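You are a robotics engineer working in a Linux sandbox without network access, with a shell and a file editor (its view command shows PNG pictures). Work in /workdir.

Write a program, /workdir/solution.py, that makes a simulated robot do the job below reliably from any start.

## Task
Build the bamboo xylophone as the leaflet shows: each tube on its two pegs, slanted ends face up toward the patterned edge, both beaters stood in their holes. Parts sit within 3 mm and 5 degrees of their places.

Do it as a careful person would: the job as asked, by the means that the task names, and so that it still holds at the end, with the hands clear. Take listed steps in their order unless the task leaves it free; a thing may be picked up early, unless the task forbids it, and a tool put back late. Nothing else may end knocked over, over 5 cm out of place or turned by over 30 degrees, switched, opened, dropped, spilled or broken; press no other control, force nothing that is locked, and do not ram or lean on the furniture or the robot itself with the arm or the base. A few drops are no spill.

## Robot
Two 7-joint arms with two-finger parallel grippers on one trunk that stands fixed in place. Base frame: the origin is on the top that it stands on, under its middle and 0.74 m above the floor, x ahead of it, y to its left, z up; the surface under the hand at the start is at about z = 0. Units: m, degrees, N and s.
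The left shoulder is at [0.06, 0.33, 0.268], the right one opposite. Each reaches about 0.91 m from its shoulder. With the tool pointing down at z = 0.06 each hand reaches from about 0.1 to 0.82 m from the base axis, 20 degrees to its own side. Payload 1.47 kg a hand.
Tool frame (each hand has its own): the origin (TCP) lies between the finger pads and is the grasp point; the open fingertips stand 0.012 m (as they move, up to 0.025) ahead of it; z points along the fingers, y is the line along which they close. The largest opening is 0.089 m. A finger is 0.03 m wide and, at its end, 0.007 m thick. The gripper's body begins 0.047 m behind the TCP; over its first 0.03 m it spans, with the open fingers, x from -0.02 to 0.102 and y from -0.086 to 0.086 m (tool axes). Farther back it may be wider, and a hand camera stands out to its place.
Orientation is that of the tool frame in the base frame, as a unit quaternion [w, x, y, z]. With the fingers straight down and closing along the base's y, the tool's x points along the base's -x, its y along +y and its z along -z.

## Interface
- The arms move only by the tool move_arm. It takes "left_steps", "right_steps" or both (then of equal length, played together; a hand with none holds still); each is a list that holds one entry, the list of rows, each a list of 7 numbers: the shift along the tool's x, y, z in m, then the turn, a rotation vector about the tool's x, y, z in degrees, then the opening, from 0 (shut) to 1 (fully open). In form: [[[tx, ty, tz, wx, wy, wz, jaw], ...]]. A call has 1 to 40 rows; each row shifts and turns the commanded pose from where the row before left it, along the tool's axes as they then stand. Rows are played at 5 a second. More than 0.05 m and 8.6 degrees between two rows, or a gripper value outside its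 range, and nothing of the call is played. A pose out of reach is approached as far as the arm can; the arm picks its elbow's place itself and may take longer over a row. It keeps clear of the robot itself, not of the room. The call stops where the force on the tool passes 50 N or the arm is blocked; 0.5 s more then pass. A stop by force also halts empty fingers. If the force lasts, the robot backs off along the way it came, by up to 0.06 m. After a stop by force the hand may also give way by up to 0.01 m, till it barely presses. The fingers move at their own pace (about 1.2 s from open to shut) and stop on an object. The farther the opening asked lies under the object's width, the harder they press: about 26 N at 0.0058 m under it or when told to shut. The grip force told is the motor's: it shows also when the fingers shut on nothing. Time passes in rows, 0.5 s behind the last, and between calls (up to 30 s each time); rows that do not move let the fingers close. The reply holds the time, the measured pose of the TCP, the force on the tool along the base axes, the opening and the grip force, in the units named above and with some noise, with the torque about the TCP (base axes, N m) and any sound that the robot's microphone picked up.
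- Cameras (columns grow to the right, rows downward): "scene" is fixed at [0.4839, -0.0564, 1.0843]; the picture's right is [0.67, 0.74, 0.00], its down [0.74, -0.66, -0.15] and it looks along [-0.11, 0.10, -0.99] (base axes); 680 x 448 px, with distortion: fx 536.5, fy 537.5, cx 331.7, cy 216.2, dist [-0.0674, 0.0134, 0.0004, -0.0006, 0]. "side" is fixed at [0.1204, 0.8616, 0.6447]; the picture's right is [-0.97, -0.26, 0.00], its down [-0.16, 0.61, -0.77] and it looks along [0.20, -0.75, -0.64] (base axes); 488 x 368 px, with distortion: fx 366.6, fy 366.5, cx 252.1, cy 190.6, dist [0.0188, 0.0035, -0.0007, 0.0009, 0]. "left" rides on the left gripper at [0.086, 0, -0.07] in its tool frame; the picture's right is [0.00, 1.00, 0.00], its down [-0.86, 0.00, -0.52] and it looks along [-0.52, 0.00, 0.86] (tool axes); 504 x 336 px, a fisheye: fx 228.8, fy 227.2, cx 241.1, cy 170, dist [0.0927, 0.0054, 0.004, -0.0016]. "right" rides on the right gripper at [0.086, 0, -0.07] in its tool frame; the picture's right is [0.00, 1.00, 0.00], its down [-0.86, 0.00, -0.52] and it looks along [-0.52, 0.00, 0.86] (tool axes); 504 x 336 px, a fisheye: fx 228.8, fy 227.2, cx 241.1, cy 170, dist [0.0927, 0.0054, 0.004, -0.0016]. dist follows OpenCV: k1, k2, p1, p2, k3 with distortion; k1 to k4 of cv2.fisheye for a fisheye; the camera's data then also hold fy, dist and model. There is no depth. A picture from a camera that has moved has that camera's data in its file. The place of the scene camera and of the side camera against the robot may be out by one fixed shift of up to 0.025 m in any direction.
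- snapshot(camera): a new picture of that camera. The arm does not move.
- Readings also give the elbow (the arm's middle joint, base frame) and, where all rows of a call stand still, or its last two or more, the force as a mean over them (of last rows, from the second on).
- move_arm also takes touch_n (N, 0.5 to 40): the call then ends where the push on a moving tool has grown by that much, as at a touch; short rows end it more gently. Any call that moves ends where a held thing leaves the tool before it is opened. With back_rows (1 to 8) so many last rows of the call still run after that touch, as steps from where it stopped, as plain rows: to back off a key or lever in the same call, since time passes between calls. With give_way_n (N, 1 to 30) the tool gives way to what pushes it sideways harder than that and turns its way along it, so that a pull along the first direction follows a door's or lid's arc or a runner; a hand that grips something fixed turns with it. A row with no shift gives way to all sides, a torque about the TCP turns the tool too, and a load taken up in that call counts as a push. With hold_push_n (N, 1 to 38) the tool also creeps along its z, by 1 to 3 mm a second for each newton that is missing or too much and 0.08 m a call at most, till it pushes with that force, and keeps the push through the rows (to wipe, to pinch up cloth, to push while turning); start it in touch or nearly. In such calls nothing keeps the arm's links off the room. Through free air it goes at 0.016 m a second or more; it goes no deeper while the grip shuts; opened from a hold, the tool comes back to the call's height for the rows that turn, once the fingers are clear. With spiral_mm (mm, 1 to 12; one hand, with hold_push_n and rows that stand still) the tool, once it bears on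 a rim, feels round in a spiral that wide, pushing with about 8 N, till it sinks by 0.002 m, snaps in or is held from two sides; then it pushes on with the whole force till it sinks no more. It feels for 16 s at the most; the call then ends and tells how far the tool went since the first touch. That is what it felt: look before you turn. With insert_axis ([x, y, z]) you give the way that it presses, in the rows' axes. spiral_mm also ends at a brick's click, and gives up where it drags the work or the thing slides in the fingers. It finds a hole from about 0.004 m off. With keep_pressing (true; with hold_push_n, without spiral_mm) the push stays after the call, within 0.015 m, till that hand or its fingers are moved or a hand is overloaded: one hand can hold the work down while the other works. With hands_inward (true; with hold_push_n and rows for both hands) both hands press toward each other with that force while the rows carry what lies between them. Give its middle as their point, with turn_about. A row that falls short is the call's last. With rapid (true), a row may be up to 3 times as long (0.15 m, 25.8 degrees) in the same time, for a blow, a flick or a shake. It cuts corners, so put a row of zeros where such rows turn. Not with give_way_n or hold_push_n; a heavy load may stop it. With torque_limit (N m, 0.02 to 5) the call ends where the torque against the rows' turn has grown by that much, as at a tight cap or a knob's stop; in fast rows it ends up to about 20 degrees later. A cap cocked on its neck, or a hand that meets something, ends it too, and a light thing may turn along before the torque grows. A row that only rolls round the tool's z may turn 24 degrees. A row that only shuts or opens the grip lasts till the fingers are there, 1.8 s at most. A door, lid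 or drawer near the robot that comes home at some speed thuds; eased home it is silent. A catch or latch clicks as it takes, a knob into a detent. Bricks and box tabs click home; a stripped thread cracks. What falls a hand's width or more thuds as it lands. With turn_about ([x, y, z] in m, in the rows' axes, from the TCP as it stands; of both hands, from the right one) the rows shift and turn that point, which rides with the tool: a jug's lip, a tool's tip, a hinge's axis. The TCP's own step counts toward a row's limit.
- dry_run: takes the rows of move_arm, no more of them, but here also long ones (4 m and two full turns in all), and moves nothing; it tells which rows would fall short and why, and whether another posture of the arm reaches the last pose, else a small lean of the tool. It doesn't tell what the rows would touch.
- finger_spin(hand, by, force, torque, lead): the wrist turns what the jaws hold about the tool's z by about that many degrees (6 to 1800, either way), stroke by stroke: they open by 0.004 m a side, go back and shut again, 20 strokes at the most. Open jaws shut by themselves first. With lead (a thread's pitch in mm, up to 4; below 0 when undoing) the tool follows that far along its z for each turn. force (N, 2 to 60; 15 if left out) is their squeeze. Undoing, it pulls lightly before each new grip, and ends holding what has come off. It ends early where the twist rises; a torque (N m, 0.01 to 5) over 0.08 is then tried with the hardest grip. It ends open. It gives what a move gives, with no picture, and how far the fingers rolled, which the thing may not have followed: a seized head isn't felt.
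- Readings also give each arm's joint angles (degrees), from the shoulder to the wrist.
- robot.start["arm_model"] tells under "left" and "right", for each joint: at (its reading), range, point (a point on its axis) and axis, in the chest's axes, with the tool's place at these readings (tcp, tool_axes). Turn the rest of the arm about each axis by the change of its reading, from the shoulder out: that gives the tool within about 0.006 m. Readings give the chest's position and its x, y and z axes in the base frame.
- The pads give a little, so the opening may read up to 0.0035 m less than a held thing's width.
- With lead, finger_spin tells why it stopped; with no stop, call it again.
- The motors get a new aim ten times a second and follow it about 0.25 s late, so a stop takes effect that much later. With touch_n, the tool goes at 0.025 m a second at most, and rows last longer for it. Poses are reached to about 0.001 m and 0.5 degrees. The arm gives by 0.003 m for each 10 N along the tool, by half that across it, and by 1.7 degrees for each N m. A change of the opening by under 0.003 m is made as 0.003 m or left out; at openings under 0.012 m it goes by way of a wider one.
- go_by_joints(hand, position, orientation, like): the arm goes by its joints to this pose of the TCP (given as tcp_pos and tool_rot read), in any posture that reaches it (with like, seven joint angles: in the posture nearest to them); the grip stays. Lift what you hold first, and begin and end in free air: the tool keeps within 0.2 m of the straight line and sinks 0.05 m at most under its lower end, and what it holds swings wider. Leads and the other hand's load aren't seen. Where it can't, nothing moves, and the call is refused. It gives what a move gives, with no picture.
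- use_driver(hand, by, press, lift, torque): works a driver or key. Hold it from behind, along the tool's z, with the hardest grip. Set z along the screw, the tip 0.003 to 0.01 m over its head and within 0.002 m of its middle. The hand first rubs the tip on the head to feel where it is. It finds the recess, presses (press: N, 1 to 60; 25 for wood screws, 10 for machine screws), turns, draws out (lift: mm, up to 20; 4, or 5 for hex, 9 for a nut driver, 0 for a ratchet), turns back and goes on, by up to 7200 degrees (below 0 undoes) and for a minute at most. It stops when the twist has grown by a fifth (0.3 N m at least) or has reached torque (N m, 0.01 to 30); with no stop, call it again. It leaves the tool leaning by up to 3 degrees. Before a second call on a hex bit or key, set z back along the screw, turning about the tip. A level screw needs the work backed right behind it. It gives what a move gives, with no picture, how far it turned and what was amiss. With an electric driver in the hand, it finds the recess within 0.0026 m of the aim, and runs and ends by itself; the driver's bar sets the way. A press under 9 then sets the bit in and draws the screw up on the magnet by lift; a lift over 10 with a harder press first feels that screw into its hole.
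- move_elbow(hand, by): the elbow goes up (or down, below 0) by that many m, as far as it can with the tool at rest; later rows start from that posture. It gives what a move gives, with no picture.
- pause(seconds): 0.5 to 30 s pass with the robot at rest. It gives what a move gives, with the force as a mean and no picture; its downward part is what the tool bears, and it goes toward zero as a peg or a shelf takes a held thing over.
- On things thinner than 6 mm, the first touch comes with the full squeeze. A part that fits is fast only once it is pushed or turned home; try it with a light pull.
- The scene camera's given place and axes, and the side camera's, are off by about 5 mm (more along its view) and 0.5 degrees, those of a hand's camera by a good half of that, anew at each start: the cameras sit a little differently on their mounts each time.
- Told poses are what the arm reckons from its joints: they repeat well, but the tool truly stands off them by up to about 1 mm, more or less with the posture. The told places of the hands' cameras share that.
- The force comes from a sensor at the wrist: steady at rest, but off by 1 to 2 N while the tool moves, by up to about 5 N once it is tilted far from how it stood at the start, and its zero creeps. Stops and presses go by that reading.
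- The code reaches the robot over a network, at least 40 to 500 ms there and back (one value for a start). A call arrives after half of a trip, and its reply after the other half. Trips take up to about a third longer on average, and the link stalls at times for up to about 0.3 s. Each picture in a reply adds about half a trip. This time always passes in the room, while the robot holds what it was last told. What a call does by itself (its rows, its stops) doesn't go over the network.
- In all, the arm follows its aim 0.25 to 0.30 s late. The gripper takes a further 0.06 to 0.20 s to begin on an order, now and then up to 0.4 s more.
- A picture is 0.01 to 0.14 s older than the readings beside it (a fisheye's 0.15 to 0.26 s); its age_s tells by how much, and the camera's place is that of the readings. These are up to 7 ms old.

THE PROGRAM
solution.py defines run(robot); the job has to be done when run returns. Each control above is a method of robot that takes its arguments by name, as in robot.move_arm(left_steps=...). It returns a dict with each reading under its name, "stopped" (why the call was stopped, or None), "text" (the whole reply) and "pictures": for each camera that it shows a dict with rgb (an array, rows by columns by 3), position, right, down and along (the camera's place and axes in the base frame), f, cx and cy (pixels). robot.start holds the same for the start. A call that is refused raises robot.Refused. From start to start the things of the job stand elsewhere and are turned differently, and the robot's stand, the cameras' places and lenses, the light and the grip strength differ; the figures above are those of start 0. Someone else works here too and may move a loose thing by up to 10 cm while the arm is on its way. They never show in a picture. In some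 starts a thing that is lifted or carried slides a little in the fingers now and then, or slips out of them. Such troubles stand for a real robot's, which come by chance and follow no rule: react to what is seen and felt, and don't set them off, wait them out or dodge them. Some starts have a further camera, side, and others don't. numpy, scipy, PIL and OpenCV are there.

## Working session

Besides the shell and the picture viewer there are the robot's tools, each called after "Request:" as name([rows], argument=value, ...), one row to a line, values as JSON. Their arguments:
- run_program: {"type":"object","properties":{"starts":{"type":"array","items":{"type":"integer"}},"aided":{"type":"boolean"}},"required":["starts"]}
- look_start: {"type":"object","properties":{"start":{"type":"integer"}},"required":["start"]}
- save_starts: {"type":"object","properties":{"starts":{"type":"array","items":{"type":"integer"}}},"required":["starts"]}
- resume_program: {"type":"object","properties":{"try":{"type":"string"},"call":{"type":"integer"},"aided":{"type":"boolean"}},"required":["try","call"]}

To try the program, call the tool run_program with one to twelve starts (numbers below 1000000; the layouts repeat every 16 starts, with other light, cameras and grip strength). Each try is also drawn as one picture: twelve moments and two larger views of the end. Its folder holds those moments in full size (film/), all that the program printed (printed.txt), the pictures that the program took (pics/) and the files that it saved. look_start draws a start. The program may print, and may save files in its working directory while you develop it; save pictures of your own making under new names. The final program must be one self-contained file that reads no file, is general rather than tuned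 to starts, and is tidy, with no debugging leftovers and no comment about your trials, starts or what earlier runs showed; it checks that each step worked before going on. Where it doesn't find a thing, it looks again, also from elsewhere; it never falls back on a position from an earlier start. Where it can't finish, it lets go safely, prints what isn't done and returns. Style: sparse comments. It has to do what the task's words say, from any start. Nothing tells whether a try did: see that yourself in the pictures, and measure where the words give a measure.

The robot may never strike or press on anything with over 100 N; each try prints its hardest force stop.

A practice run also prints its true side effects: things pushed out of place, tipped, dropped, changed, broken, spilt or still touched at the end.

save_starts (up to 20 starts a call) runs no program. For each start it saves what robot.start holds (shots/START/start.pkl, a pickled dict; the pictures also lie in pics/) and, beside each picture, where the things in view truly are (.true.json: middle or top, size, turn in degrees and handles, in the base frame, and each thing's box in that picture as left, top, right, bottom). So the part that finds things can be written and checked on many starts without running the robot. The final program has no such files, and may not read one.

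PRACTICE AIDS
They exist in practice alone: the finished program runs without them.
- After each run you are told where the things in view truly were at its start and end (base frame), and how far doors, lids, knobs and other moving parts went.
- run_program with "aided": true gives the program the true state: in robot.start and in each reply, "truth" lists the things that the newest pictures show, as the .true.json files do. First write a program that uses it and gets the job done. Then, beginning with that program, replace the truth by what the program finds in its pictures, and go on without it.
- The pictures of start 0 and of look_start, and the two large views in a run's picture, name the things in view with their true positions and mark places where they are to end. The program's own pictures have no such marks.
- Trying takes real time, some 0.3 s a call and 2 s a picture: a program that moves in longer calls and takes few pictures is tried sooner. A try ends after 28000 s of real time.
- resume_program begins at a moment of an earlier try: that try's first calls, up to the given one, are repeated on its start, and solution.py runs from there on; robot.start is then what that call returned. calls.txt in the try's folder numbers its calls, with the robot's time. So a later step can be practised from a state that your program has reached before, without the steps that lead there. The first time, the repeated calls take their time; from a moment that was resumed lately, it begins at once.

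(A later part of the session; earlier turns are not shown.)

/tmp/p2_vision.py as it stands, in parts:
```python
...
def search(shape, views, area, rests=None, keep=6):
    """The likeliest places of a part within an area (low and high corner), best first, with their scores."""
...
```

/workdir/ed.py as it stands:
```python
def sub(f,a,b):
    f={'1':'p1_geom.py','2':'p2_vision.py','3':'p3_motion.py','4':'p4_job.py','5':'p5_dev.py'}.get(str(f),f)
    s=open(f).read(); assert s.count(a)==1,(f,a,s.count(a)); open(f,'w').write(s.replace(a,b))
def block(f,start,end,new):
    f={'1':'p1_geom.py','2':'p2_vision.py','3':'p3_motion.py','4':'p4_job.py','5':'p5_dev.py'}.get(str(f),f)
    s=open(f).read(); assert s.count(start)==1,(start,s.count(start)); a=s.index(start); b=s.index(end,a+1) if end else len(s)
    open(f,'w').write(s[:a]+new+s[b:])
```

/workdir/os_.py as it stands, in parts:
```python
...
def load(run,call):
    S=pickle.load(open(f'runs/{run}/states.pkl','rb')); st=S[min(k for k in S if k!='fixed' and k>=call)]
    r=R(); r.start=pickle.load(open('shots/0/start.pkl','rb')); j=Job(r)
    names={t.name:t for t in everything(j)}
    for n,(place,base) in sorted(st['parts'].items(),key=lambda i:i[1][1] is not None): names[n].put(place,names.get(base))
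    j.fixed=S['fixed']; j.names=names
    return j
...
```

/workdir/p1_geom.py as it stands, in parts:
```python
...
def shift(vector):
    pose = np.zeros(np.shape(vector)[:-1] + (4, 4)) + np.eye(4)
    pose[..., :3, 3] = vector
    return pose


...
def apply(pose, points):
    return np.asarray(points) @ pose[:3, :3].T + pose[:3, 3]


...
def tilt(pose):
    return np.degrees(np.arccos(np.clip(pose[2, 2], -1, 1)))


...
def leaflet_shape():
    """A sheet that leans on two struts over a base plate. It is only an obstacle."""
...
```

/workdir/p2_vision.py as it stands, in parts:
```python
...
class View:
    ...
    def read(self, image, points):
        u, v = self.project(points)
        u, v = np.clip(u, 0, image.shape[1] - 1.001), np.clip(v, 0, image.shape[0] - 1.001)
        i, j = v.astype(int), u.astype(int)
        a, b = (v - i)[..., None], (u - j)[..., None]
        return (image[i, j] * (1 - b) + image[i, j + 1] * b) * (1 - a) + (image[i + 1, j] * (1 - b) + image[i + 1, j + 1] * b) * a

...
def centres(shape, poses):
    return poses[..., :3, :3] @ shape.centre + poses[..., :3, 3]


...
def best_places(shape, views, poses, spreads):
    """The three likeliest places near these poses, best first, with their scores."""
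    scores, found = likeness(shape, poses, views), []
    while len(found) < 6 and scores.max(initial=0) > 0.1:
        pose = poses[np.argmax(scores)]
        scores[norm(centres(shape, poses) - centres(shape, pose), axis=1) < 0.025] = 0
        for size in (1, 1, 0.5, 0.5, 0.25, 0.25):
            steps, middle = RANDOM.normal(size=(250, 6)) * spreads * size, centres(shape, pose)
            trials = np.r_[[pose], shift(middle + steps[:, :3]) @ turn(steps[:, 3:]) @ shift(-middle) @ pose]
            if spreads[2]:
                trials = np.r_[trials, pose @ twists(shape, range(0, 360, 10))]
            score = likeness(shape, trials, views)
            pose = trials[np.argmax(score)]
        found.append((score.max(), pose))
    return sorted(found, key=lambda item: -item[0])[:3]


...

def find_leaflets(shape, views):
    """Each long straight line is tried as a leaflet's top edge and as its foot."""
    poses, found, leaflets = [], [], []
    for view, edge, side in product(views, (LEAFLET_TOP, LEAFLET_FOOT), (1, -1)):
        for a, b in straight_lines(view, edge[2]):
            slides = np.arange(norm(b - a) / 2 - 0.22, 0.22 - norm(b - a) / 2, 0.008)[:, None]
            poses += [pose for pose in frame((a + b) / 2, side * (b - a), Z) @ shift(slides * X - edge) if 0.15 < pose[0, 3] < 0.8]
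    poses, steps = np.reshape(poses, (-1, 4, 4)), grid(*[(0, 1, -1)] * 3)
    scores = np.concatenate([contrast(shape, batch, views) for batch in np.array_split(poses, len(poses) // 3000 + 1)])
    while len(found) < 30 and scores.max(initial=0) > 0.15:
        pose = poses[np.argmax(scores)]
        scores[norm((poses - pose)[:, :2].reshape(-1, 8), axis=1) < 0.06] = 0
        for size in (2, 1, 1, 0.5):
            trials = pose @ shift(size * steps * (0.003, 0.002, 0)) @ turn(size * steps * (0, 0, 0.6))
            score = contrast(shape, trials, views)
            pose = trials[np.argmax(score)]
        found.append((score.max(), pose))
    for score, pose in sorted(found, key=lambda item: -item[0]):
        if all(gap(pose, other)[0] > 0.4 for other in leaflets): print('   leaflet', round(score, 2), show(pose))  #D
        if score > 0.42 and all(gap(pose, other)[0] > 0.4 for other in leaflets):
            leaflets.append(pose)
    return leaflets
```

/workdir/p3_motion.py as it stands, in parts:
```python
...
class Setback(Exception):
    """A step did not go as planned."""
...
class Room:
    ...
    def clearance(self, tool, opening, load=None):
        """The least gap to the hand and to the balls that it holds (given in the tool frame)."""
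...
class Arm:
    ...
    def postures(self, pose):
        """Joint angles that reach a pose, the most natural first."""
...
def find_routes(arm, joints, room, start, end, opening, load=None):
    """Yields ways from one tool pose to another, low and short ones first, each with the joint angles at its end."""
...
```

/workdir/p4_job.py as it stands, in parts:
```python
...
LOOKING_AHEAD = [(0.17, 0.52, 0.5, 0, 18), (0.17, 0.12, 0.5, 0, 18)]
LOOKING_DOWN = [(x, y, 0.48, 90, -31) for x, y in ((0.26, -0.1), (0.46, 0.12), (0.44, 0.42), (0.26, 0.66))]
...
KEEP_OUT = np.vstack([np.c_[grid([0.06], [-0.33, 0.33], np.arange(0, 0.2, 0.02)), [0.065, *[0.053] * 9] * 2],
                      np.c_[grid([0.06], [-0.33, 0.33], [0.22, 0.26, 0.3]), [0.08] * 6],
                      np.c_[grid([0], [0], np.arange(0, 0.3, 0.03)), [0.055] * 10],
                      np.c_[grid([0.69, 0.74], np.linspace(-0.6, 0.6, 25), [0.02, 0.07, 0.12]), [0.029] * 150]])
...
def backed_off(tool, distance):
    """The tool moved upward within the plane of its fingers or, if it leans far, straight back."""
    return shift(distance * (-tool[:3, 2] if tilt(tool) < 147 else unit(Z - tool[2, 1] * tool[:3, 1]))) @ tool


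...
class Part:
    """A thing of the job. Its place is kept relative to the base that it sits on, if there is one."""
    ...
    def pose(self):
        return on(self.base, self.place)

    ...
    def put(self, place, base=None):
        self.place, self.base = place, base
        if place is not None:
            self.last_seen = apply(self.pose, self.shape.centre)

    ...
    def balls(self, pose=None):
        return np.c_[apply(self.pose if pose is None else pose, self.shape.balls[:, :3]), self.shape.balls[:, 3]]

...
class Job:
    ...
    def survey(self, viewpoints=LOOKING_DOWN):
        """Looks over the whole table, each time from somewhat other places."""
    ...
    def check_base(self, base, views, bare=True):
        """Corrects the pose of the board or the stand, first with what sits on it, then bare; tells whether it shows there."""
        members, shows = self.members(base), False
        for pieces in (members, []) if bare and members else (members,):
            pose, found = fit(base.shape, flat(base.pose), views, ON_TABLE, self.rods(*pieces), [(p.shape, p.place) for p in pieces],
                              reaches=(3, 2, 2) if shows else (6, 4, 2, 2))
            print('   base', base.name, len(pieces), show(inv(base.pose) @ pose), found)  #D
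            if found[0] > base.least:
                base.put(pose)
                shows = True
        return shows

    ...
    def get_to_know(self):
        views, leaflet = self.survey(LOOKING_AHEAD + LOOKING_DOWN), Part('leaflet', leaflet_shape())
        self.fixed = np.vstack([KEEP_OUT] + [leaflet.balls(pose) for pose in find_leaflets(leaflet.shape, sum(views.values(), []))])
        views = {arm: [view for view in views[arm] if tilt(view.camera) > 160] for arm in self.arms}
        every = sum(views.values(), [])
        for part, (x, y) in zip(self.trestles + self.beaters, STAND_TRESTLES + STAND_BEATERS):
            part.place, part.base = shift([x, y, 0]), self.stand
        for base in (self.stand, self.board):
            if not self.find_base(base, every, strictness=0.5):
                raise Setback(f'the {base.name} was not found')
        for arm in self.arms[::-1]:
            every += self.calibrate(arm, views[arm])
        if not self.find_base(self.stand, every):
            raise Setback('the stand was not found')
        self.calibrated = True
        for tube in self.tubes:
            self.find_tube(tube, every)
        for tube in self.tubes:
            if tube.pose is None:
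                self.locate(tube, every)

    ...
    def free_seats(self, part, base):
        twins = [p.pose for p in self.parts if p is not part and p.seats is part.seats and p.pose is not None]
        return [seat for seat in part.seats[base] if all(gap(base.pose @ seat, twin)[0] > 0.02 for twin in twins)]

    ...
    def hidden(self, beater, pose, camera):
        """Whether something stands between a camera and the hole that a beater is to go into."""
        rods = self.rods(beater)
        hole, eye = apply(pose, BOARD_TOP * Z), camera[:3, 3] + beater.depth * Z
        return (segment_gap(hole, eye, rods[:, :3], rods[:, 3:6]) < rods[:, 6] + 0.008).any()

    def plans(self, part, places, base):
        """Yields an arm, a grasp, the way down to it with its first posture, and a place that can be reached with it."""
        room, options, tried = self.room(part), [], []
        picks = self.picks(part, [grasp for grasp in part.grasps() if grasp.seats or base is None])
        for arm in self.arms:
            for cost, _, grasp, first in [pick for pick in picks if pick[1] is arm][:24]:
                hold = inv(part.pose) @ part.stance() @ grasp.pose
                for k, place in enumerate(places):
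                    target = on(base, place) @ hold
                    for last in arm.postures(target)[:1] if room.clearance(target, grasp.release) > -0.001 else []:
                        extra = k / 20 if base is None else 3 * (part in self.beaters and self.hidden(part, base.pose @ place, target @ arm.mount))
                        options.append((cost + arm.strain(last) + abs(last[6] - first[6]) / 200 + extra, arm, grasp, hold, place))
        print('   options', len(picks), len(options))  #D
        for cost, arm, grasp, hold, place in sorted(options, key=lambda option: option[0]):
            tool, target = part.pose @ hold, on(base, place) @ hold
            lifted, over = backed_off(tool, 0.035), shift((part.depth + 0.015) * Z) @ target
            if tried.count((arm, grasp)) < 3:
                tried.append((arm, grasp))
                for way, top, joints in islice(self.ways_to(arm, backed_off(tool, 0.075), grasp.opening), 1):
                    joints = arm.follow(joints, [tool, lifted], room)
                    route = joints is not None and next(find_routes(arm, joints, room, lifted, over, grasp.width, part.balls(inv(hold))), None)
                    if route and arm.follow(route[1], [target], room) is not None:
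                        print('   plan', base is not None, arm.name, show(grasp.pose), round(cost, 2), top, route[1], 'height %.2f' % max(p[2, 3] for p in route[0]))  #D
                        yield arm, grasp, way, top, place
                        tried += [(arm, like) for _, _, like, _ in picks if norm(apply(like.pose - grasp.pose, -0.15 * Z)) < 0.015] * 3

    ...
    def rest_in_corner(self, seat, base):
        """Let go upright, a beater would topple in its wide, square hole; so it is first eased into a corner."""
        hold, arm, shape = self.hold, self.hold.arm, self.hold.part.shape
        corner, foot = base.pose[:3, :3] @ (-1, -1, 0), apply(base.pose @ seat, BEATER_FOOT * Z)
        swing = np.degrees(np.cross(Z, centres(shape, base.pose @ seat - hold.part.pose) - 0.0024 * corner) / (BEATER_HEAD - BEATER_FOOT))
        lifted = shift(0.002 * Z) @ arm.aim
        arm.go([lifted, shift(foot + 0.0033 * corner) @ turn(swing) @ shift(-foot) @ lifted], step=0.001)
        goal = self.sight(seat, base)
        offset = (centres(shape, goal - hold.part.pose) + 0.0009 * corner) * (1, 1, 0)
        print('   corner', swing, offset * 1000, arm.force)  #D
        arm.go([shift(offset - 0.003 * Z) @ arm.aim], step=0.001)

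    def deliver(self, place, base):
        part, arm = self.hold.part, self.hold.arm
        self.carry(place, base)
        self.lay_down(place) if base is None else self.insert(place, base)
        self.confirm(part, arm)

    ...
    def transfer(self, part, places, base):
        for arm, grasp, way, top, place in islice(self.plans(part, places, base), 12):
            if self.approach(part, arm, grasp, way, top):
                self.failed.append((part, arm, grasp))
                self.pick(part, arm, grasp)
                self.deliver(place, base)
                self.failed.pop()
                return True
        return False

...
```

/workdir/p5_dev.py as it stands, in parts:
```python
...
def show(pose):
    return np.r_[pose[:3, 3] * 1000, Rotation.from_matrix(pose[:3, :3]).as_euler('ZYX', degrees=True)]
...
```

```bash
cd /workdir && cat lg.sh && grep -n "== beater" runs/039_start42/dev.txt && awk '/== beater 2/{f=1} f' runs/039_start42/dev.txt | cut -c1-210 | head -110
```

```text
#!/bin/bash
# lg.sh RUN FROMPATTERN N : compact log
awk "/$2/{f=1} f" runs/$1/dev.txt | sed -E 's/(   \[pic [0-9]+ c[0-9]+ t=[0-9]+\]){2,}(   \[pic)/\2/; s/ +/ /g' | grep -Ev "^ check .* \[0\.[5-9]|^ base stand|plan False.*XX" | cut -c1-${4:-190} | head -${3:-60}
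247:== beater 1 551.8 700.0
275:== beater 2 756.7 707.8
304:== beater 2 808.5 707.8
346:== beater 2 873.2 888.3
375:== beater 2 939.1 894.4
404:== beater 2 984.5 894.4
433:== beater 2 1030.7 894.4
462:== beater 2 1077.4 894.4
491:== beater 2 1123.2 894.4
532:== beater 2 1180.0 894.4
== beater 2 756.7 707.8
   options 44 192
   plan True right [ -0.    0.   18.2 135.    0.  180. ] 0.16 [-18.92 -40.07   0.27 127.84   0.15  92.24 -43.  ] [ -1.52  18.31  19.82 106.15  -7.28  56.79 -28.38] height 0.26
   [pic 104 c480 t=768]   check beater 2 [-0.    0.    0.   -0.    0.14 -1.82] [0.67 0.89 0.  ] [ 2.91 -1.37 -0.05]
   [pic 105 c483 t=773]   check beater 2 [-0.   -0.    0.    0.    0.04  0.07] [0.67 0.89 0.  ] [-0.13 -0.02  0.  ]
   at pick [-0.02  0.19 -0.2   0.06  0.12 -0.09] [ 0.4  0.7 -0.2]
   gripped 0.0157 [ 0.5  0.6 -0.1] [ 0.02  0.32 -0.3   0.06  0.12 -0.09]
   [pic 106 c490 t=781]   held [-0.03 -0.08  0.77 -0.25 -6.92  0.32] [0.8  0.79 0.25] 0.0157
   [pic 107 c494 t=788]   held [-0.14 -0.16  0.   -0.08  1.17  0.08] [0.82 0.71 0.62] 0.0157
   base board 11 [-0.42  0.36  0.02 -0.06  0.03 -0.01] [0.86 0.83 0.81]
   base board 0 [ 0.42 -0.27 -0.12 -0.01 -0.02 -0.  ] [0.57 0.79 0.  ]
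   align [-2.28  1.76 29.34 -0.06  1.07  0.79]
   [pic 108 c497 t=792]   held [ 0.01  0.05 -0.   -0.06 -0.01  0.06] [0.85 0.79 0.62] 0.0157
   base board 11 [-0.25  0.16  0.23  0.03  0.01 -0.  ] [0.84 0.86 0.82]
   base board 0 [ 0.71 -0.24 -0.27 -0.07 -0.01 -0.01] [0.5  0.59 0.  ]
   align [ 0.38  0.9  20.45 -0.03  0.11 -0.01]
   down 0.0 0.0 [ 0.07 -0.45  0.25] [0.7 1.  0.1] stopped in row 15 (right hand): the force on the tool changed by as much as was 
   felt 4.099638364291018 4.0
   [pic 109 c501 t=798]   held [-0.08 -0.01 -0.    0.01 -0.68 -0.01] [0.   0.79 0.  ] 0.0157
   is at [ 1.29 -0.69  0.21 -0.02 -0.34 -0.37]
   [pic 110 c504 t=802]   held [ 0.01 -0.19  0.    0.01 -0.63 -0.  ] [0.   0.79 0.  ] 0.0157
   base board 11 [-0.5   0.44  0.38  0.15  0.04 -0.01] [0.84 0.62 0.77]
   base board 0 [-2.81 -0.68 -0.36 -0.34 -0.01  0.02] [0.7  0.03 0.  ]
   align [-1.04 -2.4   2.23  0.17  0.02  0.34]
   corner [ 1.04 -1.2   0.  ] [ 3.95  0.21 -0.  ] [ 0.   0.5 -0.3]
   [pic 111 c509 t=808]   base board 12 [ 2.41  0.76  0.03  0.16  0.01 -0.01] [0.74 0.07 0.76]
   base board 0 [-0.   -0.83  0.06 -0.03 -0.02  0.  ] [0.6 0.  0. ]
   check beater 2 [ 0.    0.   -0.   -0.01  0.22 -2.43] [0.67 0.89 0.  ] [ 4.28 -0.04 -0.09]
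the beater 2 leans
== beater 2 808.5 707.8
   options 45 211
   plan True right [ -0.    0.   18.2 135.    0.  180. ] 0.01 [ 16.12  18.76  -0.65  68.95   0.89  94.63 -34.  ] [ 16.86  17.47  -0.61 106.06   0.28  56.46 -33.46] height 0.17
   [pic 112 c517 t=818]   check beater 2 [ 0.    0.    0.   -0.   -0.15  0.04] [0.67 0.89 0.  ] [-0.08  0.26  0.  ]
   [pic 113 c520 t=822]   check beater 2 [0.   0.   0.   0.   0.07 0.08] [0.67 0.81 0.  ] [-0.13 -0.14  0.01]
   at pick [-0.23  0.11  0.1   0.23 -0.11  0.17] [ 0.5  1.1 -0.4]
   gripped 0.0157 [ 0.4  1.1 -0.2] [-0.24  0.11 -0.    0.23 -0.11  0.17]
   [pic 114 c527 t=831]   held [-0.3  -0.21  0.    0.22 -0.16 -0.22] [0.85 0.79 0.67] 0.0157
   [pic 115 c531 t=834]   held [ 0.04 -0.04 -0.    0.04 -0.25 -0.04] [0.84 0.79 0.67] 0.0157
   base board 11 [ 0.38  1.03  0.22  0.19 -0.04 -0.03] [0.87 0.86 0.82]
   base board 0 [ 0.47 -0.42 -0.38 -0.2   0.02  0.02] [0.57 0.79 0.  ]
   align [ 0.27 -0.26 29.29  0.12 -0.08 -0.38]
   [pic 116 c534 t=837]   held [-0.02  0.04 -0.   -0.08  0.15  0.08] [0.84 0.79 0.62] 0.0157
   base board 11 [-0.43  0.03  0.41  0.13 -0.01 -0.02] [0.86 0.88 0.79]
   base board 0 [ 0.25  0.28 -0.34  0.08  0.02  0.03] [0.57 0.79 0.  ]
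   align [-0.02 -0.76 20.01 -0.1   0.11 -0.36]
   down 0.0 0.0 [ 0.38 -0.04  0.31] [0.9 1.1 0.1] stopped in row 15 (right hand): the force on the tool changed by as much as was 
   felt 4.192572952903527 4.0
   [pic 117 c538 t=844]   held [-0.04  0.05  0.    0.02 -0.55 -0.01] [0.   0.79 0.  ] 0.0157
   is at [ 0.85 -0.72  0.15 -0.09 -0.31 -0.48]
   [pic 118 c541 t=847]   held [ 0.02 -0.1  -0.   -0.   -0.63  0.01] [0.   0.79 0.  ] 0.0157
   base board 11 [-0.49 -0.37  0.18 -0.1   0.03  0.  ] [0.88 0.62 0.81]
   base board 0 [-2.53  1.23 -0.21  0.72  0.    0.01] [0.56 0.07 0.  ]
   align [ 0.2  -1.97  1.6  -0.71 -0.01  0.37]
   corner [ 1.25 -1.28  0.  ] [ 3.49  1.4  -0.  ] [ 0.   0.5 -0.3]
   [pic 119 c546 t=854]   base board 12 [ 2.34 -1.46  0.04 -0.92 -0.   -0.03] [0.81 0.15 0.79]
   base board 0 [-0.68 -0.82  0.06 -0.01 -0.01  0.03] [0.73 0.05 0.  ]
   check beater 2 [-0.   -0.    0.    0.01 -0.72 -1.49] [0.67 0.89 0.  ] [ 2.5   1.47 -0.04]
   [pic 120 c552 t=862]   [pic 121 c555 t=866]   [pic 122 c558 t=870]   [pic 123 c563 t=880]   [pic 124 c566 t=884]   [pic 125 c569 t=888]   base board 12 [-0.32  1.53  0.41  0.26 -0.   -0.02] [0.81 0.62 0.7 ]
   base board 0 [ 1.07 -0.51 -0.3   0.07  0.    0.04] [0.68 0.17 0.  ]
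   base stand 0 [-1.46  0.68 -0.1  -0.14  0.02  0.01] [0.93 0.   0.  ]
   check pink tube [-1.1  -1.41  0.33 -0.68 -0.01 -1.96] [0.81 0.67 0.88] [ 1.49 -0.98  0.33]
   check purple tube [-0.16 -0.7   0.07 -0.42 -0.18 -1.31] [0.77 0.65 0.77] [ 0.71 -0.1   0.07]
   check blue tube [ 0.12 -1.46  0.63 -0.06 -0.14 -1.55] [0.84 0.73 0.86] [1.44 0.25 0.63]
   check teal tube [-0.44 -1.19  0.56 -0.28 -0.13 -3.03] [0.93 0.56 0.81] [ 1.22 -0.34  0.56]
   check green tube [-0.93 -1.35  0.72 -0.08 -0.13 -1.88] [0.96 0.83 0.93] [ 1.42 -0.82  0.72]
   check yellow tube [-0.41 -1.05  0.62 -0.07 -0.16 -1.73] [0.95 0.77 0.93] [ 1.08 -0.32  0.62]
   check orange tube [-0.78 -0.92  0.77 -0.36 -0.04  0.2 ] [0.96 0.89 0.94] [ 0.98 -0.7   0.77]
   check red tube [-0.79 -0.56  0.28 -0.17 -0.09 -0.18] [0.95 0.85 0.88] [ 0.62 -0.74  0.28]
   check beater 1 [ 0.    0.    0.   -0.    0.27 -0.31] [0.8  0.91 0.  ] [ 0.59 -0.43 -0.  ]
   check beater 2 [ 0.    0.    0.    0.02 -0.56 -2.37] [0.76 0.79 0.  ] [ 4.07  1.33 -0.09]
the beater 2 leans
== beater 2 873.2 888.3
   options 45 211
   plan True right [ -0.    0.   18.2 135.    0.  180. ] 0.3 [ 17.97  18.79  -2.31  68.9    0.62  94.76 -34.  ] [ 18.29  17.45  -2.16 106.09   0.75  56.48 -33.98] height 0.17
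   [pic 126 c576 t=903]   check beater 2 [-0.   -0.   -0.   -0.   -0.23  0.57] [0.67 0.89 0.  ] [-1.03  0.33  0.03]
   [pic 127 c579 t=907]   check beater 2 [-0.    0.    0.   -0.   -0.   -0.05] [0.67 0.74 0.  ] [ 0.09  0.01 -0.  ]
   at pick [-0.12  0.23 -0.39 -0.15 -0.13  0.08] [ 0.4  0.9 -0.3]
   gripped 0.0157 [ 0.3  1.  -0.1] [-0.05  0.16 -0.5  -0.15 -0.13  0.08]
   [pic 128 c586 t=916]   held [-0.11 -0.11 -0.    0.    0.18 -0.  ] [0.84 0.79 0.62] 0.0157
   [pic 129 c590 t=919]   held [-0.04  0.01 -0.    0.    0.04 -0.  ] [0.84 0.79 0.62] 0.0157
   base board 11 [ 0.16 -0.1  -0.08 -0.07 -0.01 -0.04] [0.85 0.85 0.83]
   base board 0 [ 0.76 -1.34 -0.14 -0.59 -0.01  0.01] [0.43 0.75 0.  ]
   align [-0.78 -0.28 28.91  0.19  0.04 -0.  ]
   [pic 130 c593 t=922]   held [ 0.06  0.04 -0.   -0.04  0.    0.04] [0.84 0.79 0.62] 0.0157
   base board 11 [-0.13  0.3  -0.04  0.04  0.01  0.01] [0.86 0.86 0.81]
   base board 0 [-0.15  2.12 -0.11  1.02 -0.02 -0.01] [0.43 0.69 0.  ]
   align [-0.86 -0.23 19.77  0.15  0.09 -0.06]
   down 0.0 0.0 [-0.05  0.23  0.17] [0.6 1.1 0.1] stopped in row 14 (right hand): the force on the tool changed by as much as was 
   felt 4.170426083900752 4.0
   [pic 131 c597 t=929]   held [-0.05  0.06 -0.    0.02 -0.67 -0.01] [0.   0.79 0.  ] 0.0157
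   is at [ 0.7  -1.17  0.04  0.16 -0.4  -0.52]
   [pic 132 c600 t=932]   held [ 0.   -0.21  0.   -0.   -0.6   0.01] [0.   0.71 0.  ] 0.0157
   base board 11 [ 0.74 -0.1   0.19 -0.17 -0.03 -0.01] [0.82 0.57 0.8 ]
   base board 0 [-5.28 -0.22 -0.3  -0.05  0.03  0.03] [0.7  0.05 0.  ]
   align [-1.59 -3.84  1.95  0.24  0.47  0.17]
   corner [ 1.4  -1.07  0.  ] [ 5.04  0.65 -0.  ] [ 0.   0.7 -0.2]
   [pic 133 c605 t=939]   base board 12 [ 4.49  0.01  0.01 -0.08 -0.   -0.02] [0.76 0.04 0.78]
   base board 0 [-0.67 -1.11  0.11 -0.12 -0.01  0.01] [0.7  0.07 0.  ]
   check beater 2 [-0.    0.   -0.    0.01 -0.27 -3.44] [0.67 0.89 0.  ] [ 5.99  0.93 -0.18]
the beater 2 leans
== beater 2 939.1 894.4
   options 45 211
   plan True right [ -0.    0.   18.2 135.    0.  180. ] 0.0 [ 14.    21.     2.5   65.54  -0.44  96.91 -33.  ] [ 14.09  17.56   2.45 105.97  -0.84  56.49 -32.45] height 0.17
   [pic 134 c613 t=948]   check beater 2 [-0.    0.    0.    0.   -0.06 -0.03] [0.67 0.89 0.  ] [ 0.05  0.11 -0.  ]
   [pic 135 c616 t=952]   check beater 2 [0.   0.   0.   0.   0.03 0.06] [0.67 0.81 0.  ] [-0.1  -0.05  0.01]
   at pick [ 0.28 -0.88  0.58 -0.11 -0.11  0.06] [ 0.6  1.  -0.5]
   gripped 0.0157 [ 0.4  1.3 -0.4] [ 0.37  0.32  0.03 -0.11 -0.01  0.02]
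   [pic 136 c623 t=961]   held [ 0.1  -0.14 -0.   -0.22 -0.48  0.23] [0.85 0.79 0.62] 0.0157
   [pic 137 c627 t=965]   held [-0.02  0.05 -0.    0.02 -0.05 -0.02] [0.85 0.71 0.5 ] 0.0157
   base board 11 [ 0.77  1.29 -0.28  0.32 -0.   -0.01] [0.88 0.78 0.83]
```

```bash
cd /workdir && cat > e54.py <<'E'
import re,glob,numpy as np
rows=[]
for f in sorted(glob.glob('runs/039_start*/dev.txt')):
    L=open(f).read().splitlines()
    for i,l in enumerate(L):
        m=re.match(r'   base board 0 \[(.*?)\] \[(.*?)\]',l)
        p=re.search(r'base board (\d+) \[(.*?)\] \[(.*?)\]',L[i-1])
        if m and p and p.group(1)!='0':
            d=np.array(m.group(1).split(),float); fo=np.array(m.group(2).split(),float); fp=np.array(p.group(3).split(),float)
            rows.append((int(p.group(1)),np.hypot(d[0],d[1]),abs(d[3]),fo[0],fo[1],fp[1]))
r=np.array(rows)
for lo,hi in ((0,.1),(.1,.2),(.2,.3),(.3,.4),(.4,.5),(.5,.6),(.6,.7),(.7,1.1)):
    s=r[(r[:,4]>=lo)&(r[:,4]<hi)]
    if len(s): print(lo,hi,len(s),'jump med %.2f p90 %.2f max %.2f'%(np.median(s[:,1]),np.percentile(s[:,1],90),s[:,1].max()),'yaw max %.2f'%s[:,2].max(), 'members', np.bincount(s[:,0].astype(int)))
E
python3 e54.py; cat sm.py; cat e46.py | head -40
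```

```text
0 0.1 134 jump med 0.70 p90 1.25 max 5.86 yaw max 1.10 members [ 0 12 12  0  0  2 12 12 12 12 15 18 27]
0.1 0.2 7 jump med 1.63 p90 4.72 max 5.74 yaw max 0.57 members [0 0 0 0 0 0 0 0 0 0 0 4 3]
0.2 0.3 6 jump med 0.51 p90 1.05 max 1.25 yaw max 0.37 members [0 0 0 0 0 3 0 0 0 0 0 1 2]
0.3 0.4 11 jump med 0.88 p90 1.44 max 1.63 yaw max 0.35 members [0 0 0 0 0 1 0 0 0 0 2 2 6]
0.4 0.5 1 jump med 0.95 p90 0.95 max 0.95 yaw max 0.18 members [0 0 0 0 0 1]
0.5 0.6 10 jump med 0.68 p90 1.21 max 1.25 yaw max 0.40 members [0 0 0 0 0 0 0 0 0 0 2 7 1]
0.6 0.7 19 jump med 0.69 p90 1.11 max 2.13 yaw max 1.02 members [ 0  0  0  0  0  2  0  0  0  0  3 14]
0.7 1.1 138 jump med 0.43 p90 0.97 max 2.61 yaw max 1.29 members [ 0 24  1 12 13  3  1  1  0  0 34 48  1]
# sm.py RUNPREFIX : one line per part
import sys,glob,re
for pre in sys.argv[1:]:
  for d in sorted(glob.glob(f'runs/{pre}*/dev.txt')):
    out=[d.split('/')[1]]
    for l in open(d):
        l=re.sub(r'\s*\[pic [^\]]*\]','',l.rstrip()); s=l.strip()
        if l.startswith('=='): out.append('| '+l.split()[1][:3]+(l.split()[2] if l.split()[2] in '12' else ''))
        elif s.startswith('plan'):
            n=re.findall(r'-?[\d.]+',s); out.append(s.split()[2][0]+('*' if 'False' in s else '')+(f'p{float(n[4]):.0f}' if abs(float(n[4]))>1 else ''))
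        elif s.startswith('down'): out.append('%.0f'%float(re.findall(r'-?[\d.]+',s)[4]))
        elif s.startswith('dry run'): out.append('x')
        elif s.startswith('refused'): out.append('R')
        elif s and not l.startswith(' ') and not re.match(r'^(leaflet|board|stand|refit|held|groups|mount)',s) and 'Traceback' not in s: out.append('<'+s[-70:]+'>')
    print(' '.join(out))
import glob,re,sys
for d in sorted(glob.glob('runs/0[2-9]*/dev.txt')):
    t=open(d).read(); L=re.findall(r'leaflet ([\d.]+) \[([^\]]*)\]',t)[:12]
    if not L: continue
    out=[];kept=[]
    for s,v in L:
        v=[float(x) for x in v.split()]
        if all(((v[0]-k[0])**2+(v[1]-k[1])**2)**.5>420 for k in kept):
            kept.append(v); out.append('%s(%d,%d,%d)'%(s,v[0],v[1],v[3]))
    print(d.split('/')[1],' '.join(out))
```

```bash
cd /workdir && grep -n "no way" runs/039_start40/dev.txt; awk '/== beater 2/{f=1} f' runs/039_start40/dev.txt | cut -c1-250 | head -30
```

```text
296:there is no way to carry the beater 2; looking again
== beater 2 638.0 777.9
   options 64 224
   plan True left [  0.   -0.   18.2  -0.    0.  180. ] 0.08 [ 56.89  20.49  -0.5   66.61   0.77  94.55 -32.  ] [ 47.39  13.11  -5.98 112.2    1.66  54.77 -48.54] height 0.26
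   [pic 113 c526 t=788]   check beater 2 [-0.    0.   -0.   -0.    0.23 -0.34] [0.67 0.89 0.  ] [ 0.6  -0.39 -0.02]
   [pic 114 c529 t=791]   check beater 2 [-0.    0.   -0.   -0.   -0.24  0.  ] [0.67 0.89 0.  ] [-0.02  0.42  0.01]
   at pick [-0.03 -0.74 -0.21  0.07  0.07 -0.06] [ 0.  -0.8  0.7]
   gripped 0.016 [ 0.  -0.8  0.8] [-0.03 -0.84 -0.31  0.07  0.07 -0.06]
   [pic 115 c536 t=799]   held [ 0.14 -0.04 -0.    0.18  2.29 -0.18] [0.75 0.81 0.33] 0.016
there is no way to carry the beater 2; looking again
   [pic 116 c538 t=801]   held [ 0.    0.   -0.   -0.01 -0.    0.01] [0.75 0.81 0.33] 0.016
   [pic 117 c542 t=804]   held [-0.04 -0.12  0.    0.09  1.69 -0.08] [0.75 0.81 0.44] 0.016
   base stand 0 [ 0.62  0.01  0.14  0.2  -0.01  0.01] [0.93 0.   0.  ]
   align [ 1.4   0.41 29.24 -0.05 -1.62 -0.1 ]
   [pic 118 c545 t=806]   held [ 0.03  0.14  0.   -0.09 -1.01  0.08] [0.75 0.81 0.22] 0.016
   base stand 0 [ 0.2   0.06 -0.04 -0.04 -0.    0.  ] [0.93 0.   0.  ]
   align [-0.65  0.21 20.28  0.01  0.08  0.17]
   down 0.0 0.0 [ 0.72 -0.09 13.87] [ 0.4 -1.   1. ] stopped in row 5 (left hand): the force on the tool changed by as much as was as
   felt 17.84579217807336 17.84579217807336
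   [pic 119 c549 t=810]   held [ 0.13  0.03 -0.   -0.01 -2.91  0.  ] [0.69 0.81 0.22] 0.016
   is at [-0.32  0.69 13.89  0.01  0.08  0.17]
   [pic 120 c552 t=813]   held [-0.03 -0.05  0.    0.02  1.36 -0.01] [0.75 0.81 0.33] 0.016
   base stand 0 [-0.38 -0.19  0.   -0.15 -0.   -0.01] [0.93 0.   0.  ]
   align [ 2.32 -2.36 29.    0.11 -1.35 -0.42]
   [pic 121 c555 t=816]   held [ 0.    0.12 -0.   -0.07 -0.62  0.06] [0.75 0.81 0.33] 0.016
   base stand 0 [ 0.18 -0.1  -0.04  0.02 -0.01  0.01] [0.93 0.   0.  ]
   align [-2.2  -1.74 19.45  0.09  0.58 -0.15]
   down 0.0 0.0 [-0.43 -0.5  13.68] [ 0.2 -0.6  1.1] stopped in row 5 (left hand): the force on the tool changed by as much as was as
   felt 17.603352076047145 17.603352076047145
   [pic 122 c559 t=820]   held [ 0.05 -0.01 -0.    0.01 -2.68 -0.02] [0.71 0.81 0.33] 0.016
   is at [-5.22 -0.87 13.76  0.07  2.77 -0.01]
```

```bash
cd /workdir && awk '/== beater 2/{f=1} f' runs/039_start40/dev.txt | cut -c1-200 | sed -n 30,75p; cat os_.py; cat runs/039_start40/calls.txt | sed -n 530,542p | cut -c1-200
```

```text
   is at [-5.22 -0.87 13.76  0.07  2.77 -0.01]
   [pic 123 c562 t=823]   held [ 0.06 -0.12  0.    0.07 -2.41 -0.08] [0.82 0.81 0.67] 0.016
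   base stand 0 [0.04 0.47 0.04 0.   0.01 0.01] [0.93 0.   0.  ]
   align [-11.14  -1.55  28.86   0.05   5.17  -0.12]
   [pic 124 c565 t=826]   held [-0.05  0.19 -0.   -0.18 -0.06  0.19] [0.64 0.81 0.22] 0.016
   base stand 0 [-0.02 -0.35 -0.01  0.03  0.   -0.01] [0.93 0.   0.  ]
   align [-0.09 -1.31 19.85 -0.07 -0.1  -0.27]
   down 0.0013 0.0 [-1.17 -0.16  0.06] [ 0.2 -0.4  1.3] stopped in row 14 (left hand): the force on the tool changed by as much as was a
   felt 4.0458801599894 4.0
   [pic 125 c569 t=832]   held [-0.08  0.08 -0.   -0.02 -0.39  0.02] [0.   0.81 0.  ] 0.016
   is at [-1.83 -1.81  0.02 -0.07  0.3  -0.24]
   [pic 126 c572 t=835]   held [-0.01 -0.08 -0.   -0.03 -0.27  0.03] [0.   0.81 0.  ] 0.016
   base stand 0 [-2.34 -2.26  0.07  0.93  0.01  0.  ] [0.93 0.   0.  ]
   align [-4.01 -0.48  2.43 -0.97  2.31 -2.19]
   corner [ 1.86  2.02 -0.  ] [-4.78  1.38 -0.  ] [ 0.  -1.1  1. ]
   [pic 127 c577 t=841]   base stand 1 [ 0.08 -3.11 -0.33  0.06 -0.04 -0.33] [0.53 0.85 0.  ]
   base stand 0 [-1.78  0.34  0.34  0.76  0.02  0.33] [0.93 0.   0.  ]
   check beater 2 [-0.   -0.   -0.   -0.01  0.95 -1.21] [0.67 0.89 0.  ] [ 2.22 -1.54 -0.13]
   [pic 128 c584 t=858]   [pic 129 c587 t=861]   [pic 130 c590 t=864]   [pic 131 c593 t=867]   [pic 132 c598 t=879]   [pic 133 c601 t=882]   [pic 134 c604 t=885]   [pic 135 c607 t=888]   base board 11
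   base board 0 [ 0.84  0.48 -0.38 -0.12  0.01 -0.01] [0.75 0.7  0.  ]
   base stand 1 [-0.15  0.05  0.12 -0.03  0.01 -0.  ] [0.64 0.97 0.  ]
   base stand 0 [-0.13 -0.02  0.03  0.03 -0.03  0.01] [0.98 0.   0.  ]
   check pink tube [ 0.81 -1.2   0.02  0.01 -0.07  0.94] [0.97 0.54 0.5 ] [ 0.82 -1.19  0.02]
   check purple tube [ 0.76 -1.38  0.2   0.19 -0.04  1.85] [0.97 0.34 0.65] [ 0.78 -1.37  0.2 ]
   check blue tube [ 0.27 -0.59 -0.03  0.18  0.06  1.16] [0.97 0.39 0.64] [ 0.28 -0.58 -0.03]
   check teal tube [ 0.94 -1.49  0.35  0.12  0.29  2.72] [0.88 0.47 0.68] [ 0.96 -1.47  0.35]
   check green tube [ 0.63 -0.26  0.33  0.34  0.12  1.29] [0.91 0.39 0.7 ] [ 0.63 -0.25  0.33]
   check yellow tube [ 0.44 -0.91  0.57  0.41  0.07  2.84] [0.87 0.48 0.75] [ 0.45 -0.91  0.57]
   check orange tube [ 0.32 -0.37  0.63  0.61  0.11  3.23] [0.87 0.46 0.75] [ 0.33 -0.37  0.63]
   check red tube [ 0.86 -1.09  0.44  0.27  0.09  2.05] [0.98 0.38 0.76] [ 0.87 -1.08  0.44]
   check beater 1 [ 0.   -0.   -0.   -0.    0.31 -0.14] [0.   0.94 0.  ] [ 0.25 -0.55 -0.  ]
   check beater 2 [0.   0.   0.   0.   0.21 0.01] [0.86 0.97 0.  ] [ 0.01 -0.37 -0.01]
== beater 2 870.7 888.4
   options 66 224
   plan True left [  0.   -0.   18.2 -45.    0.  180. ] 0.09 [ 56.96  22.76  -0.5   62.96   1.61  97.64 -75.  ] [ 48.48  13.25  -7.17 112.15   1.98  54.72 -93.96] height 0.26
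   [pic 136 c613 t=900]   check beater 2 [-0.    0.   -0.   -0.    0.02 -0.06] [0.67 0.89 0.  ] [ 0.1  -0.03 -0.01]
   [pic 137 c616 t=904]   check beater 2 [-0.    0.   -0.    0.    0.05  0.07] [0.67 0.89 0.  ] [-0.12 -0.09  0.  ]
   at pick [-0.26  0.33 -0.48  0.03  0.08  0.03] [ 0.2 -0.7  0.5]
   gripped 0.0157 [ 0.  -0.6  0.6] [-0.26  0.32 -0.28  0.03  0.08  0.03]
   [pic 138 c623 t=911]   held [-0.54  0.01 -0.   -0.12  2.03  0.13] [0.65 0.8  0.38] 0.0157
   [pic 139 c627 t=918]   held [ 0.22  0.25  0.   -0.15 -1.94  0.13] [0.71 0.8  0.62] 0.0157
   base board 11 [-1.01 -0.23  0.65  0.11 -0.04 -0.  ] [0.82 0.84 0.7 ]
   base board 0 [ 0.27  0.4  -0.74  0.03  0.01  0.01] [0.88 0.76 0.  ]
   align [-3.28  2.94 29.19 -0.25  1.08  1.8 ]
   [pic 140 c630 t=921]   held [ 0.01  0.04  0.   -0.04 -0.07  0.04] [0.73 0.8  0.62] 0.0157
   base board 11 [-0.05 -0.75  0.93 -0.1  -0.05 -0.01] [0.84 0.76 0.73]
# offline planning from a saved state: os_.py RUN PATTERN(first dev.txt line after which the state is taken)
import sys,pickle,time,re
src=open('solution.py').read(); exec(src)
class R:
    class Refused(Exception): pass
def load(run,call):
    S=pickle.load(open(f'runs/{run}/states.pkl','rb')); st=S[min(k for k in S if k!='fixed' and k>=call)]
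    r=R(); r.start=pickle.load(open('shots/0/start.pkl','rb')); j=Job(r)
    names={t.name:t for t in everything(j)}
    for n,(place,base) in sorted(st['parts'].items(),key=lambda i:i[1][1] is not None): names[n].put(place,names.get(base))
    j.fixed=S['fixed']; j.names=names
    return j
def setpose(part,v):
    p=shift(np.array(v[:3])/1000); p[:3,:3]=Rotation.from_euler('ZYX',v[3:],degrees=True).as_matrix(); part.put(p)
def dry(j,part,n=6):
    for k in range(n):
        t0=time.time()
        for what,places,base in (('board',lambda:j.free_seats(part,j.board),j.board),('stand',lambda:j.free_seats(part,j.stand),j.stand),('spot',lambda:j.free_spots(part),None)):
            pl=next(j.plans(part,places(),base),None)
            if pl: break
        else: print('STUCK',time.time()-t0); return
        part.put(pl[4],base); print('->',what,show(part.pose),'%.0fs'%(time.time()-t0))
        if base is j.board: return
530 793.0 s move_arm
531 794.4 s move_arm
532 795.8 s move_arm
533 797.4 s move_arm
534 798.2 s move_arm
535 799.3 s pause
536 799.4 s snapshot
537 801.1 s pause
538 801.2 s snapshot
539 801.6 s dry_run
540 802.8 s move_arm
541 803.9 s pause
542 804.0 s snapshot
```

```bash
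cd /workdir && cat > e55.py <<'E'
exec(open('os_.py').read())
run='039_start40'; call=536
j=load(run,call); S=pickle.load(open(f'runs/{run}/states.pkl','rb')); st=S[call]
arm=j.arms[1]; arm.aim=st['arms'][1][1]; part=j.names['beater 2']; hp=st['hold']['pose']
print(show(arm.aim), show(hp), show(part.pose), show(j.board.pose), show(j.stand.pose))
qs=arm.postures(arm.aim); print(qs[0])
room=j.room(part); load_=part.balls(hp)
print('start clearance', room.clearance(arm.aim,0.016,load_), room.clearance(arm.aim,0.016))
for place in j.free_seats(part,j.board):
    target=j.board.pose@place@inv(hp); over=shift((part.depth+0.015)*Z)@target
    r=next(find_routes(arm,qs[0],room,arm.aim,over,0.016,load_),None)
    print(show(over), room.clearance(over,0.016,load_), r and (max(p[2,3] for p in r[0]), r[1]))
E
python3 e55.py
```

```text
[ 365.9  -137.62  166.1   -88.49    1.07  178.29] [  4.49   0.33 131.52  -0.1    2.22 179.8 ] [ 361.67 -139.92   34.69  -88.39   -1.22   -1.97] [420.05 110.45  -0.2   90.84   0.02   0.01] [ 388.21 -246.34   -0.14  -88.48    0.01   -0.  ]
[ 54.99  21.43   1.73  98.96   0.29  61.43 -32.  ]
start clearance 0.0240924393344291 0.0532137529906109
[ 447.04  -15.52  160.43   90.75    2.24 -179.79] 0.006236243550135693 (np.float64(0.2604286050233889), array([ 59.81,  12.82, -19.92, 113.7 ,   7.62,  53.14, 126.69]))
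[ 446.58  -15.62  160.43  135.75    2.22 -179.78] 0.0029854667450788033 None
[ 446.32  -16.01  160.43 -179.25    2.21 -179.79] 0.0009445321102308918 (np.float64(0.26042892893990366), array([  41.96,   11.98,    0.35,  114.14,   -1.86,   52.12, -135.84]))
[ 446.41  -16.48  160.43 -134.25    2.2  -179.8 ] 0.0009388947934623401 (np.float64(0.26042905577077274), array([ 44.5 ,  13.05,  -1.97, 112.33,  -2.19,  54.39, -90.41]))
[ 446.81  -16.74  160.43  -89.25    2.2  -179.82] -0.0025439340788476483 None
[ 447.27  -16.64  160.43  -44.25    2.22 -179.83] -0.017 None
[ 447.53  -16.25  160.43    0.75    2.23 -179.82] -0.008210086848828915 None
[ 447.44  -15.78  160.43   45.75    2.24 -179.81] -1.3666629838864075e-05 (np.float64(0.2854285976836444), array([ 52.41,  13.8 , -12.34, 111.5 ,   6.2 ,  55.5 ,  82.57]))
```

```bash
cd /workdir && grep leaflet runs/039_start40/dev.txt | cut -c1-150 | head; python3 e46.py | tail -26 | cut -c1-220; ls runs/039_start40 runs/039_start40/film | head -40
```

```text
   [pic 0 c8 t=15]   [pic 1 c11 t=22]   [pic 2 c14 t=26]   [pic 3 c17 t=29]   [pic 4 c20 t=32]   [pic 5 c23 t=35]   [pic 6 c27 t=44]   [pic 7 c30 t=52
   leaflet 0.74 [ 550.46 -279.43    0.     90.11    0.      0.  ]
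   leaflet 0.41 [544.02 904.22   0.    87.76   0.     0.  ]
035_start37 0.87(552,369,-91) 0.76(550,-384,89) 0.43(534,810,90)
035_start38 0.86(562,479,-90) 0.74(552,-282,90) 0.46(550,911,88) 0.42(504,-1114,177) 0.32(183,-592,179)
037_start29 0.78(563,483,-90) 0.76(552,-282,89) 0.54(555,915,88) 0.33(237,-593,178)
037_start31 0.84(564,371,-91) 0.79(552,-381,89) 0.44(549,817,90)
037_start32 0.72(557,375,-93) 0.72(552,-379,90) 0.54(550,819,88)
037_start33 0.79(552,-333,89) 0.78(564,418,-91) 0.46(558,864,89)
037_start34 0.85(559,367,-88) 0.75(550,-382,89) 0.46(549,816,89)
037_start38 0.86(561,476,-90) 0.75(552,-281,89) 0.41(551,899,90) 0.38(505,-1117,177)
038_start29 0.76(550,-283,90) 0.76(564,483,-90) 0.55(558,914,87)
038_start31 0.85(566,372,-91) 0.77(551,-380,89) 0.49(547,818,89)
038_start32 0.74(552,-379,89) 0.73(558,376,-92) 0.54(550,821,88)
038_start33 0.77(554,-332,90) 0.77(564,418,-91) 0.46(559,862,89)
038_start34 0.84(557,363,-87) 0.75(549,-383,90) 0.46(550,816,91)
038_start38 0.85(560,476,-90) 0.75(553,-280,89) 0.49(556,916,89)
039_start39 0.86(558,384,-93) 0.83(552,-329,90) 0.57(552,863,88)
039_start40 0.86(557,476,-90) 0.74(550,-279,90) 0.41(544,904,87)
039_start41 0.85(558,385,-90) 0.76(548,-379,90) 0.46(555,823,89)
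039_start42 0.9(555,181,-89) 0.8(548,-578,90) 0.51(550,617,89)
039_start43 0.79(562,481,-91) 0.75(552,-282,90) 0.54(548,911,89) 0.33(321,125,87)
039_start44 0.78(563,473,-92) 0.66(556,-281,89) 0.46(555,921,91) 0.43(315,-949,-179)
039_start45 0.83(564,479,-91) 0.74(551,-284,90) 0.51(557,914,89)
039_start46 0.84(556,562,-91) 0.82(553,-179,90) 0.39(216,-837,-179)
039_start47 0.85(566,372,-91) 0.78(554,-380,89) 0.46(551,818,89) 0.33(246,71,-2)
039_start48 0.83(559,368,-93) 0.71(547,-383,89) 0.47(547,813,90)
039_start49 0.82(559,423,-91) 0.78(552,-331,90) 0.45(550,866,89)
039_start50 0.8(556,361,-87) 0.74(548,-382,89) 0.45(546,817,90)
runs/039_start40:
calls.txt
dev.txt
film
film.png
log.pkl
moves.pkl
pics
printed.txt
solution.py
states.pkl

runs/039_start40/film:
00_0s.png
01_40s.png
02_86s.png
03_127s.png
04_177s.png
05_256s.png
06_317s.png
07_436s.png
08_541s.png
09_750s.png
10_878s.png
11_984s.png
```

```bash
cd /workdir && mkdir -p bak/c11 && cp p1_geom.py p2_vision.py p3_motion.py p4_job.py p5_dev.py bak/c11/ && cat > /tmp/ed1.py <<'E'
from ed import *
sub(4,'''        """Corrects the pose of the board or the stand, first with what sits on it, then bare; tells whether it shows there."""
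        members, shows = self.members(base), False''','''        """Corrects the pose of the board or the stand, first with what sits on it, then bare; tells whether it shows there.

        The bare board's edges alone can mislead, so that second fit counts only where its holes show.
        """
        members, shows = self.members(base), False''')
sub(4,'''            if found[0] > base.least:
                base.put(pose)
                shows = True''','''            if found[0] > base.least and (not shows or base is self.stand or found[1] > 0.25):
                base.put(pose)
                shows = True''')
sub(4,'''        offset = (centres(shape, goal - hold.part.pose) + 0.0009 * corner) * (1, 1, 0)
''','''        offset = np.clip(centres(shape, goal - hold.part.pose) + 0.0009 * corner, -0.0025, 0.0025) * (1, 1, 0)
''')
sub(4,'''                self.deliver(place, base)
                self.failed.pop()
''','''                self.deliver(place, base)
                if part.base is base:
                    self.failed.pop()
''')
sub(4,'''                        extra = k / 20 if base is None else 3 * (part in self.beaters and self.hidden(part, base.pose @ place, target @ arm.mount))
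''','''                        extra = k / 20 if base is None else 3 * (part in self.beaters and self.hidden(part, base.pose @ place, target @ arm.mount))
                        extra += 300 * max(0.004 - room.clearance(above @ target, grasp.width), 0)
''')
sub(4,'''        room, options, tried = self.room(part), [], []
''','''        room, options, tried, above = self.room(part), [], [], shift((part.depth + 0.015) * Z)
''')
sub(4,'''backed_off(tool, 0.035), shift((part.depth + 0.015) * Z) @ target
''','''backed_off(tool, 0.035), above @ target
''')
sub(4,'''        views, leaflet = self.survey(LOOKING_AHEAD + LOOKING_DOWN), Part('leaflet', leaflet_shape())
        self.fixed = np.vstack([KEEP_OUT] + [leaflet.balls(pose) for pose in find_leaflets(leaflet.shape, sum(views.values(), []))])
        views = {arm: [view for view in views[arm] if tilt(view.camera) > 160] for arm in self.arms}
''','''        surveyed, leaflet = self.survey(LOOKING_AHEAD + LOOKING_DOWN), Part('leaflet', leaflet_shape())
        views = {arm: [view for view in surveyed[arm] if tilt(view.camera) > 160] for arm in self.arms}
''')
sub(4,'''                raise Setback(f'the {base.name} was not found')
        for arm in self.arms[::-1]:''','''                raise Setback(f'the {base.name} was not found')
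        taken = np.vstack([self.board.balls(), self.stand.balls()])[:, :3]
        self.fixed = np.vstack([KEEP_OUT] + [leaflet.balls(pose) for pose in find_leaflets(leaflet.shape, sum(surveyed.values(), []), taken)])
        for arm in self.arms[::-1]:''')
sub(2,'''def find_leaflets(shape, views):
    """Each long straight line is tried as a leaflet's top edge and as its foot."""''','''def find_leaflets(shape, views, taken):
    """Each long straight line is tried as a leaflet's top edge and as its foot. None can stand on points that are taken."""''')
sub(2,'''        found.append((score.max(), pose))
    for score, pose in sorted(found, key=lambda item: -item[0]):
        if all(gap''','''        covers = (abs(apply(inv(pose), taken)[:, :2]) < (0.19, 0.075)).all(1).any()
        found.append((0 if covers else score.max(), pose))
    for score, pose in sorted(found, key=lambda item: -item[0]):
        if all(gap''')
E
cp /tmp/ed1.py ed1.py && python3 ed1.py && rm ed1.py && ./mk.sh && sed -n '/def free_spots/,/def picks/p' p4_job.py; awk 'length>140' p[1-4]_*.py | grep -v '#D$' | grep -v old | cut -c1-200
```

```text
    def free_spots(self, part):
        """Roomy places on the table from which a part can be taken straight to its seat."""
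        room, seat, options = self.room(part), self.board.pose @ self.free_seats(part, self.board)[0], []
        lying = part.laid_flat()
        tool = lying @ inv(part.pose) @ part.stance() @ next(part.grasps()).pose
        arms = [arm for arm in self.arms if len(arm.postures(seat @ downward(0.05 * Z, 0)))] or self.arms
        for spot in turned(grid(np.arange(0.14, 0.5, 0.03), np.arange(-0.6, 0.61, 0.03)), 45):
            reach = {arm: norm((spot[:3, 3] - arm.shoulder)[:2]) for arm in self.arms}
            if any(0.24 < reach[arm] < 0.62 for arm in arms) and min(reach.values()) > 0.2:
                space = min(room.gaps(part.balls(spot @ lying)).min(), room.clearance(spot @ shift(0.03 * Z) @ tool, 0.03), 0.03)
                if space > 0.014 and np.greater(gap(spot, part.stance()), (0.03, 30)).any():
                    options.append((gap(spot, part.pose)[0] + gap(spot, seat)[0] / 2 - 15 * space, spot))
        spots = []
        for _, spot in sorted(options, key=lambda option: option[0]):
            if len(spots) < 24 and all(np.greater(gap(spot, other), (0.05, 80)).any() for other in spots):
                spots += [spot] * any(len(arm.postures(spot @ tool)) for arm in arms)
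        return [spot @ lying for spot in spots]

    def picks(self, part, grasps):
        track = [shift((a + t * (b - a) + np.sin(np.pi * t) * detour * aside) * (1, 1, 0)) @ turn(Z * yaw * t) @ shift(-a) @ start @ turn(t * lean)
        self.fixed = np.vstack([KEEP_OUT] + [leaflet.balls(pose) for pose in find_leaflets(leaflet.shape, sum(surveyed.values(), []), taken)])
                        extra = k / 20 if base is None else 3 * (part in self.beaters and self.hidden(part, base.pose @ place, target @ arm.mount))
            pose, found = max((fit(self.board.shape, pose @ turn(Z * yaw), views, (8, 8, 2, 0.3, 0.3, 4)) for yaw in (0, 180)), key=lambda f: f[1][1])
        members = [(p, shift([x, y, 0])) for pair, x in ((self.trestles, 0.0135), (self.beaters, -0.1115)) for p, y in zip(pair, (0.024, -0.024))]
                tube.pose, found = max((fit(tube.shape, pose @ turn(Z * yaw), views, tube.lying) for yaw in (0, 180)), key=lambda f: f[1][2])
            back, front = sorted((apply(t.pose, [PEG_X[k], 0, CUSHION[k]]) for t in self.trestles), key=lambda p: -dot(p, self.board.pose[:3, 1]))
            if len(spots) < 10 and all(gap(spot, other)[0] > 0.05 for other in spots) and room.clearance(shift(0.03 * Z) @ spot @ above, 0.03) > 0.012:
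```

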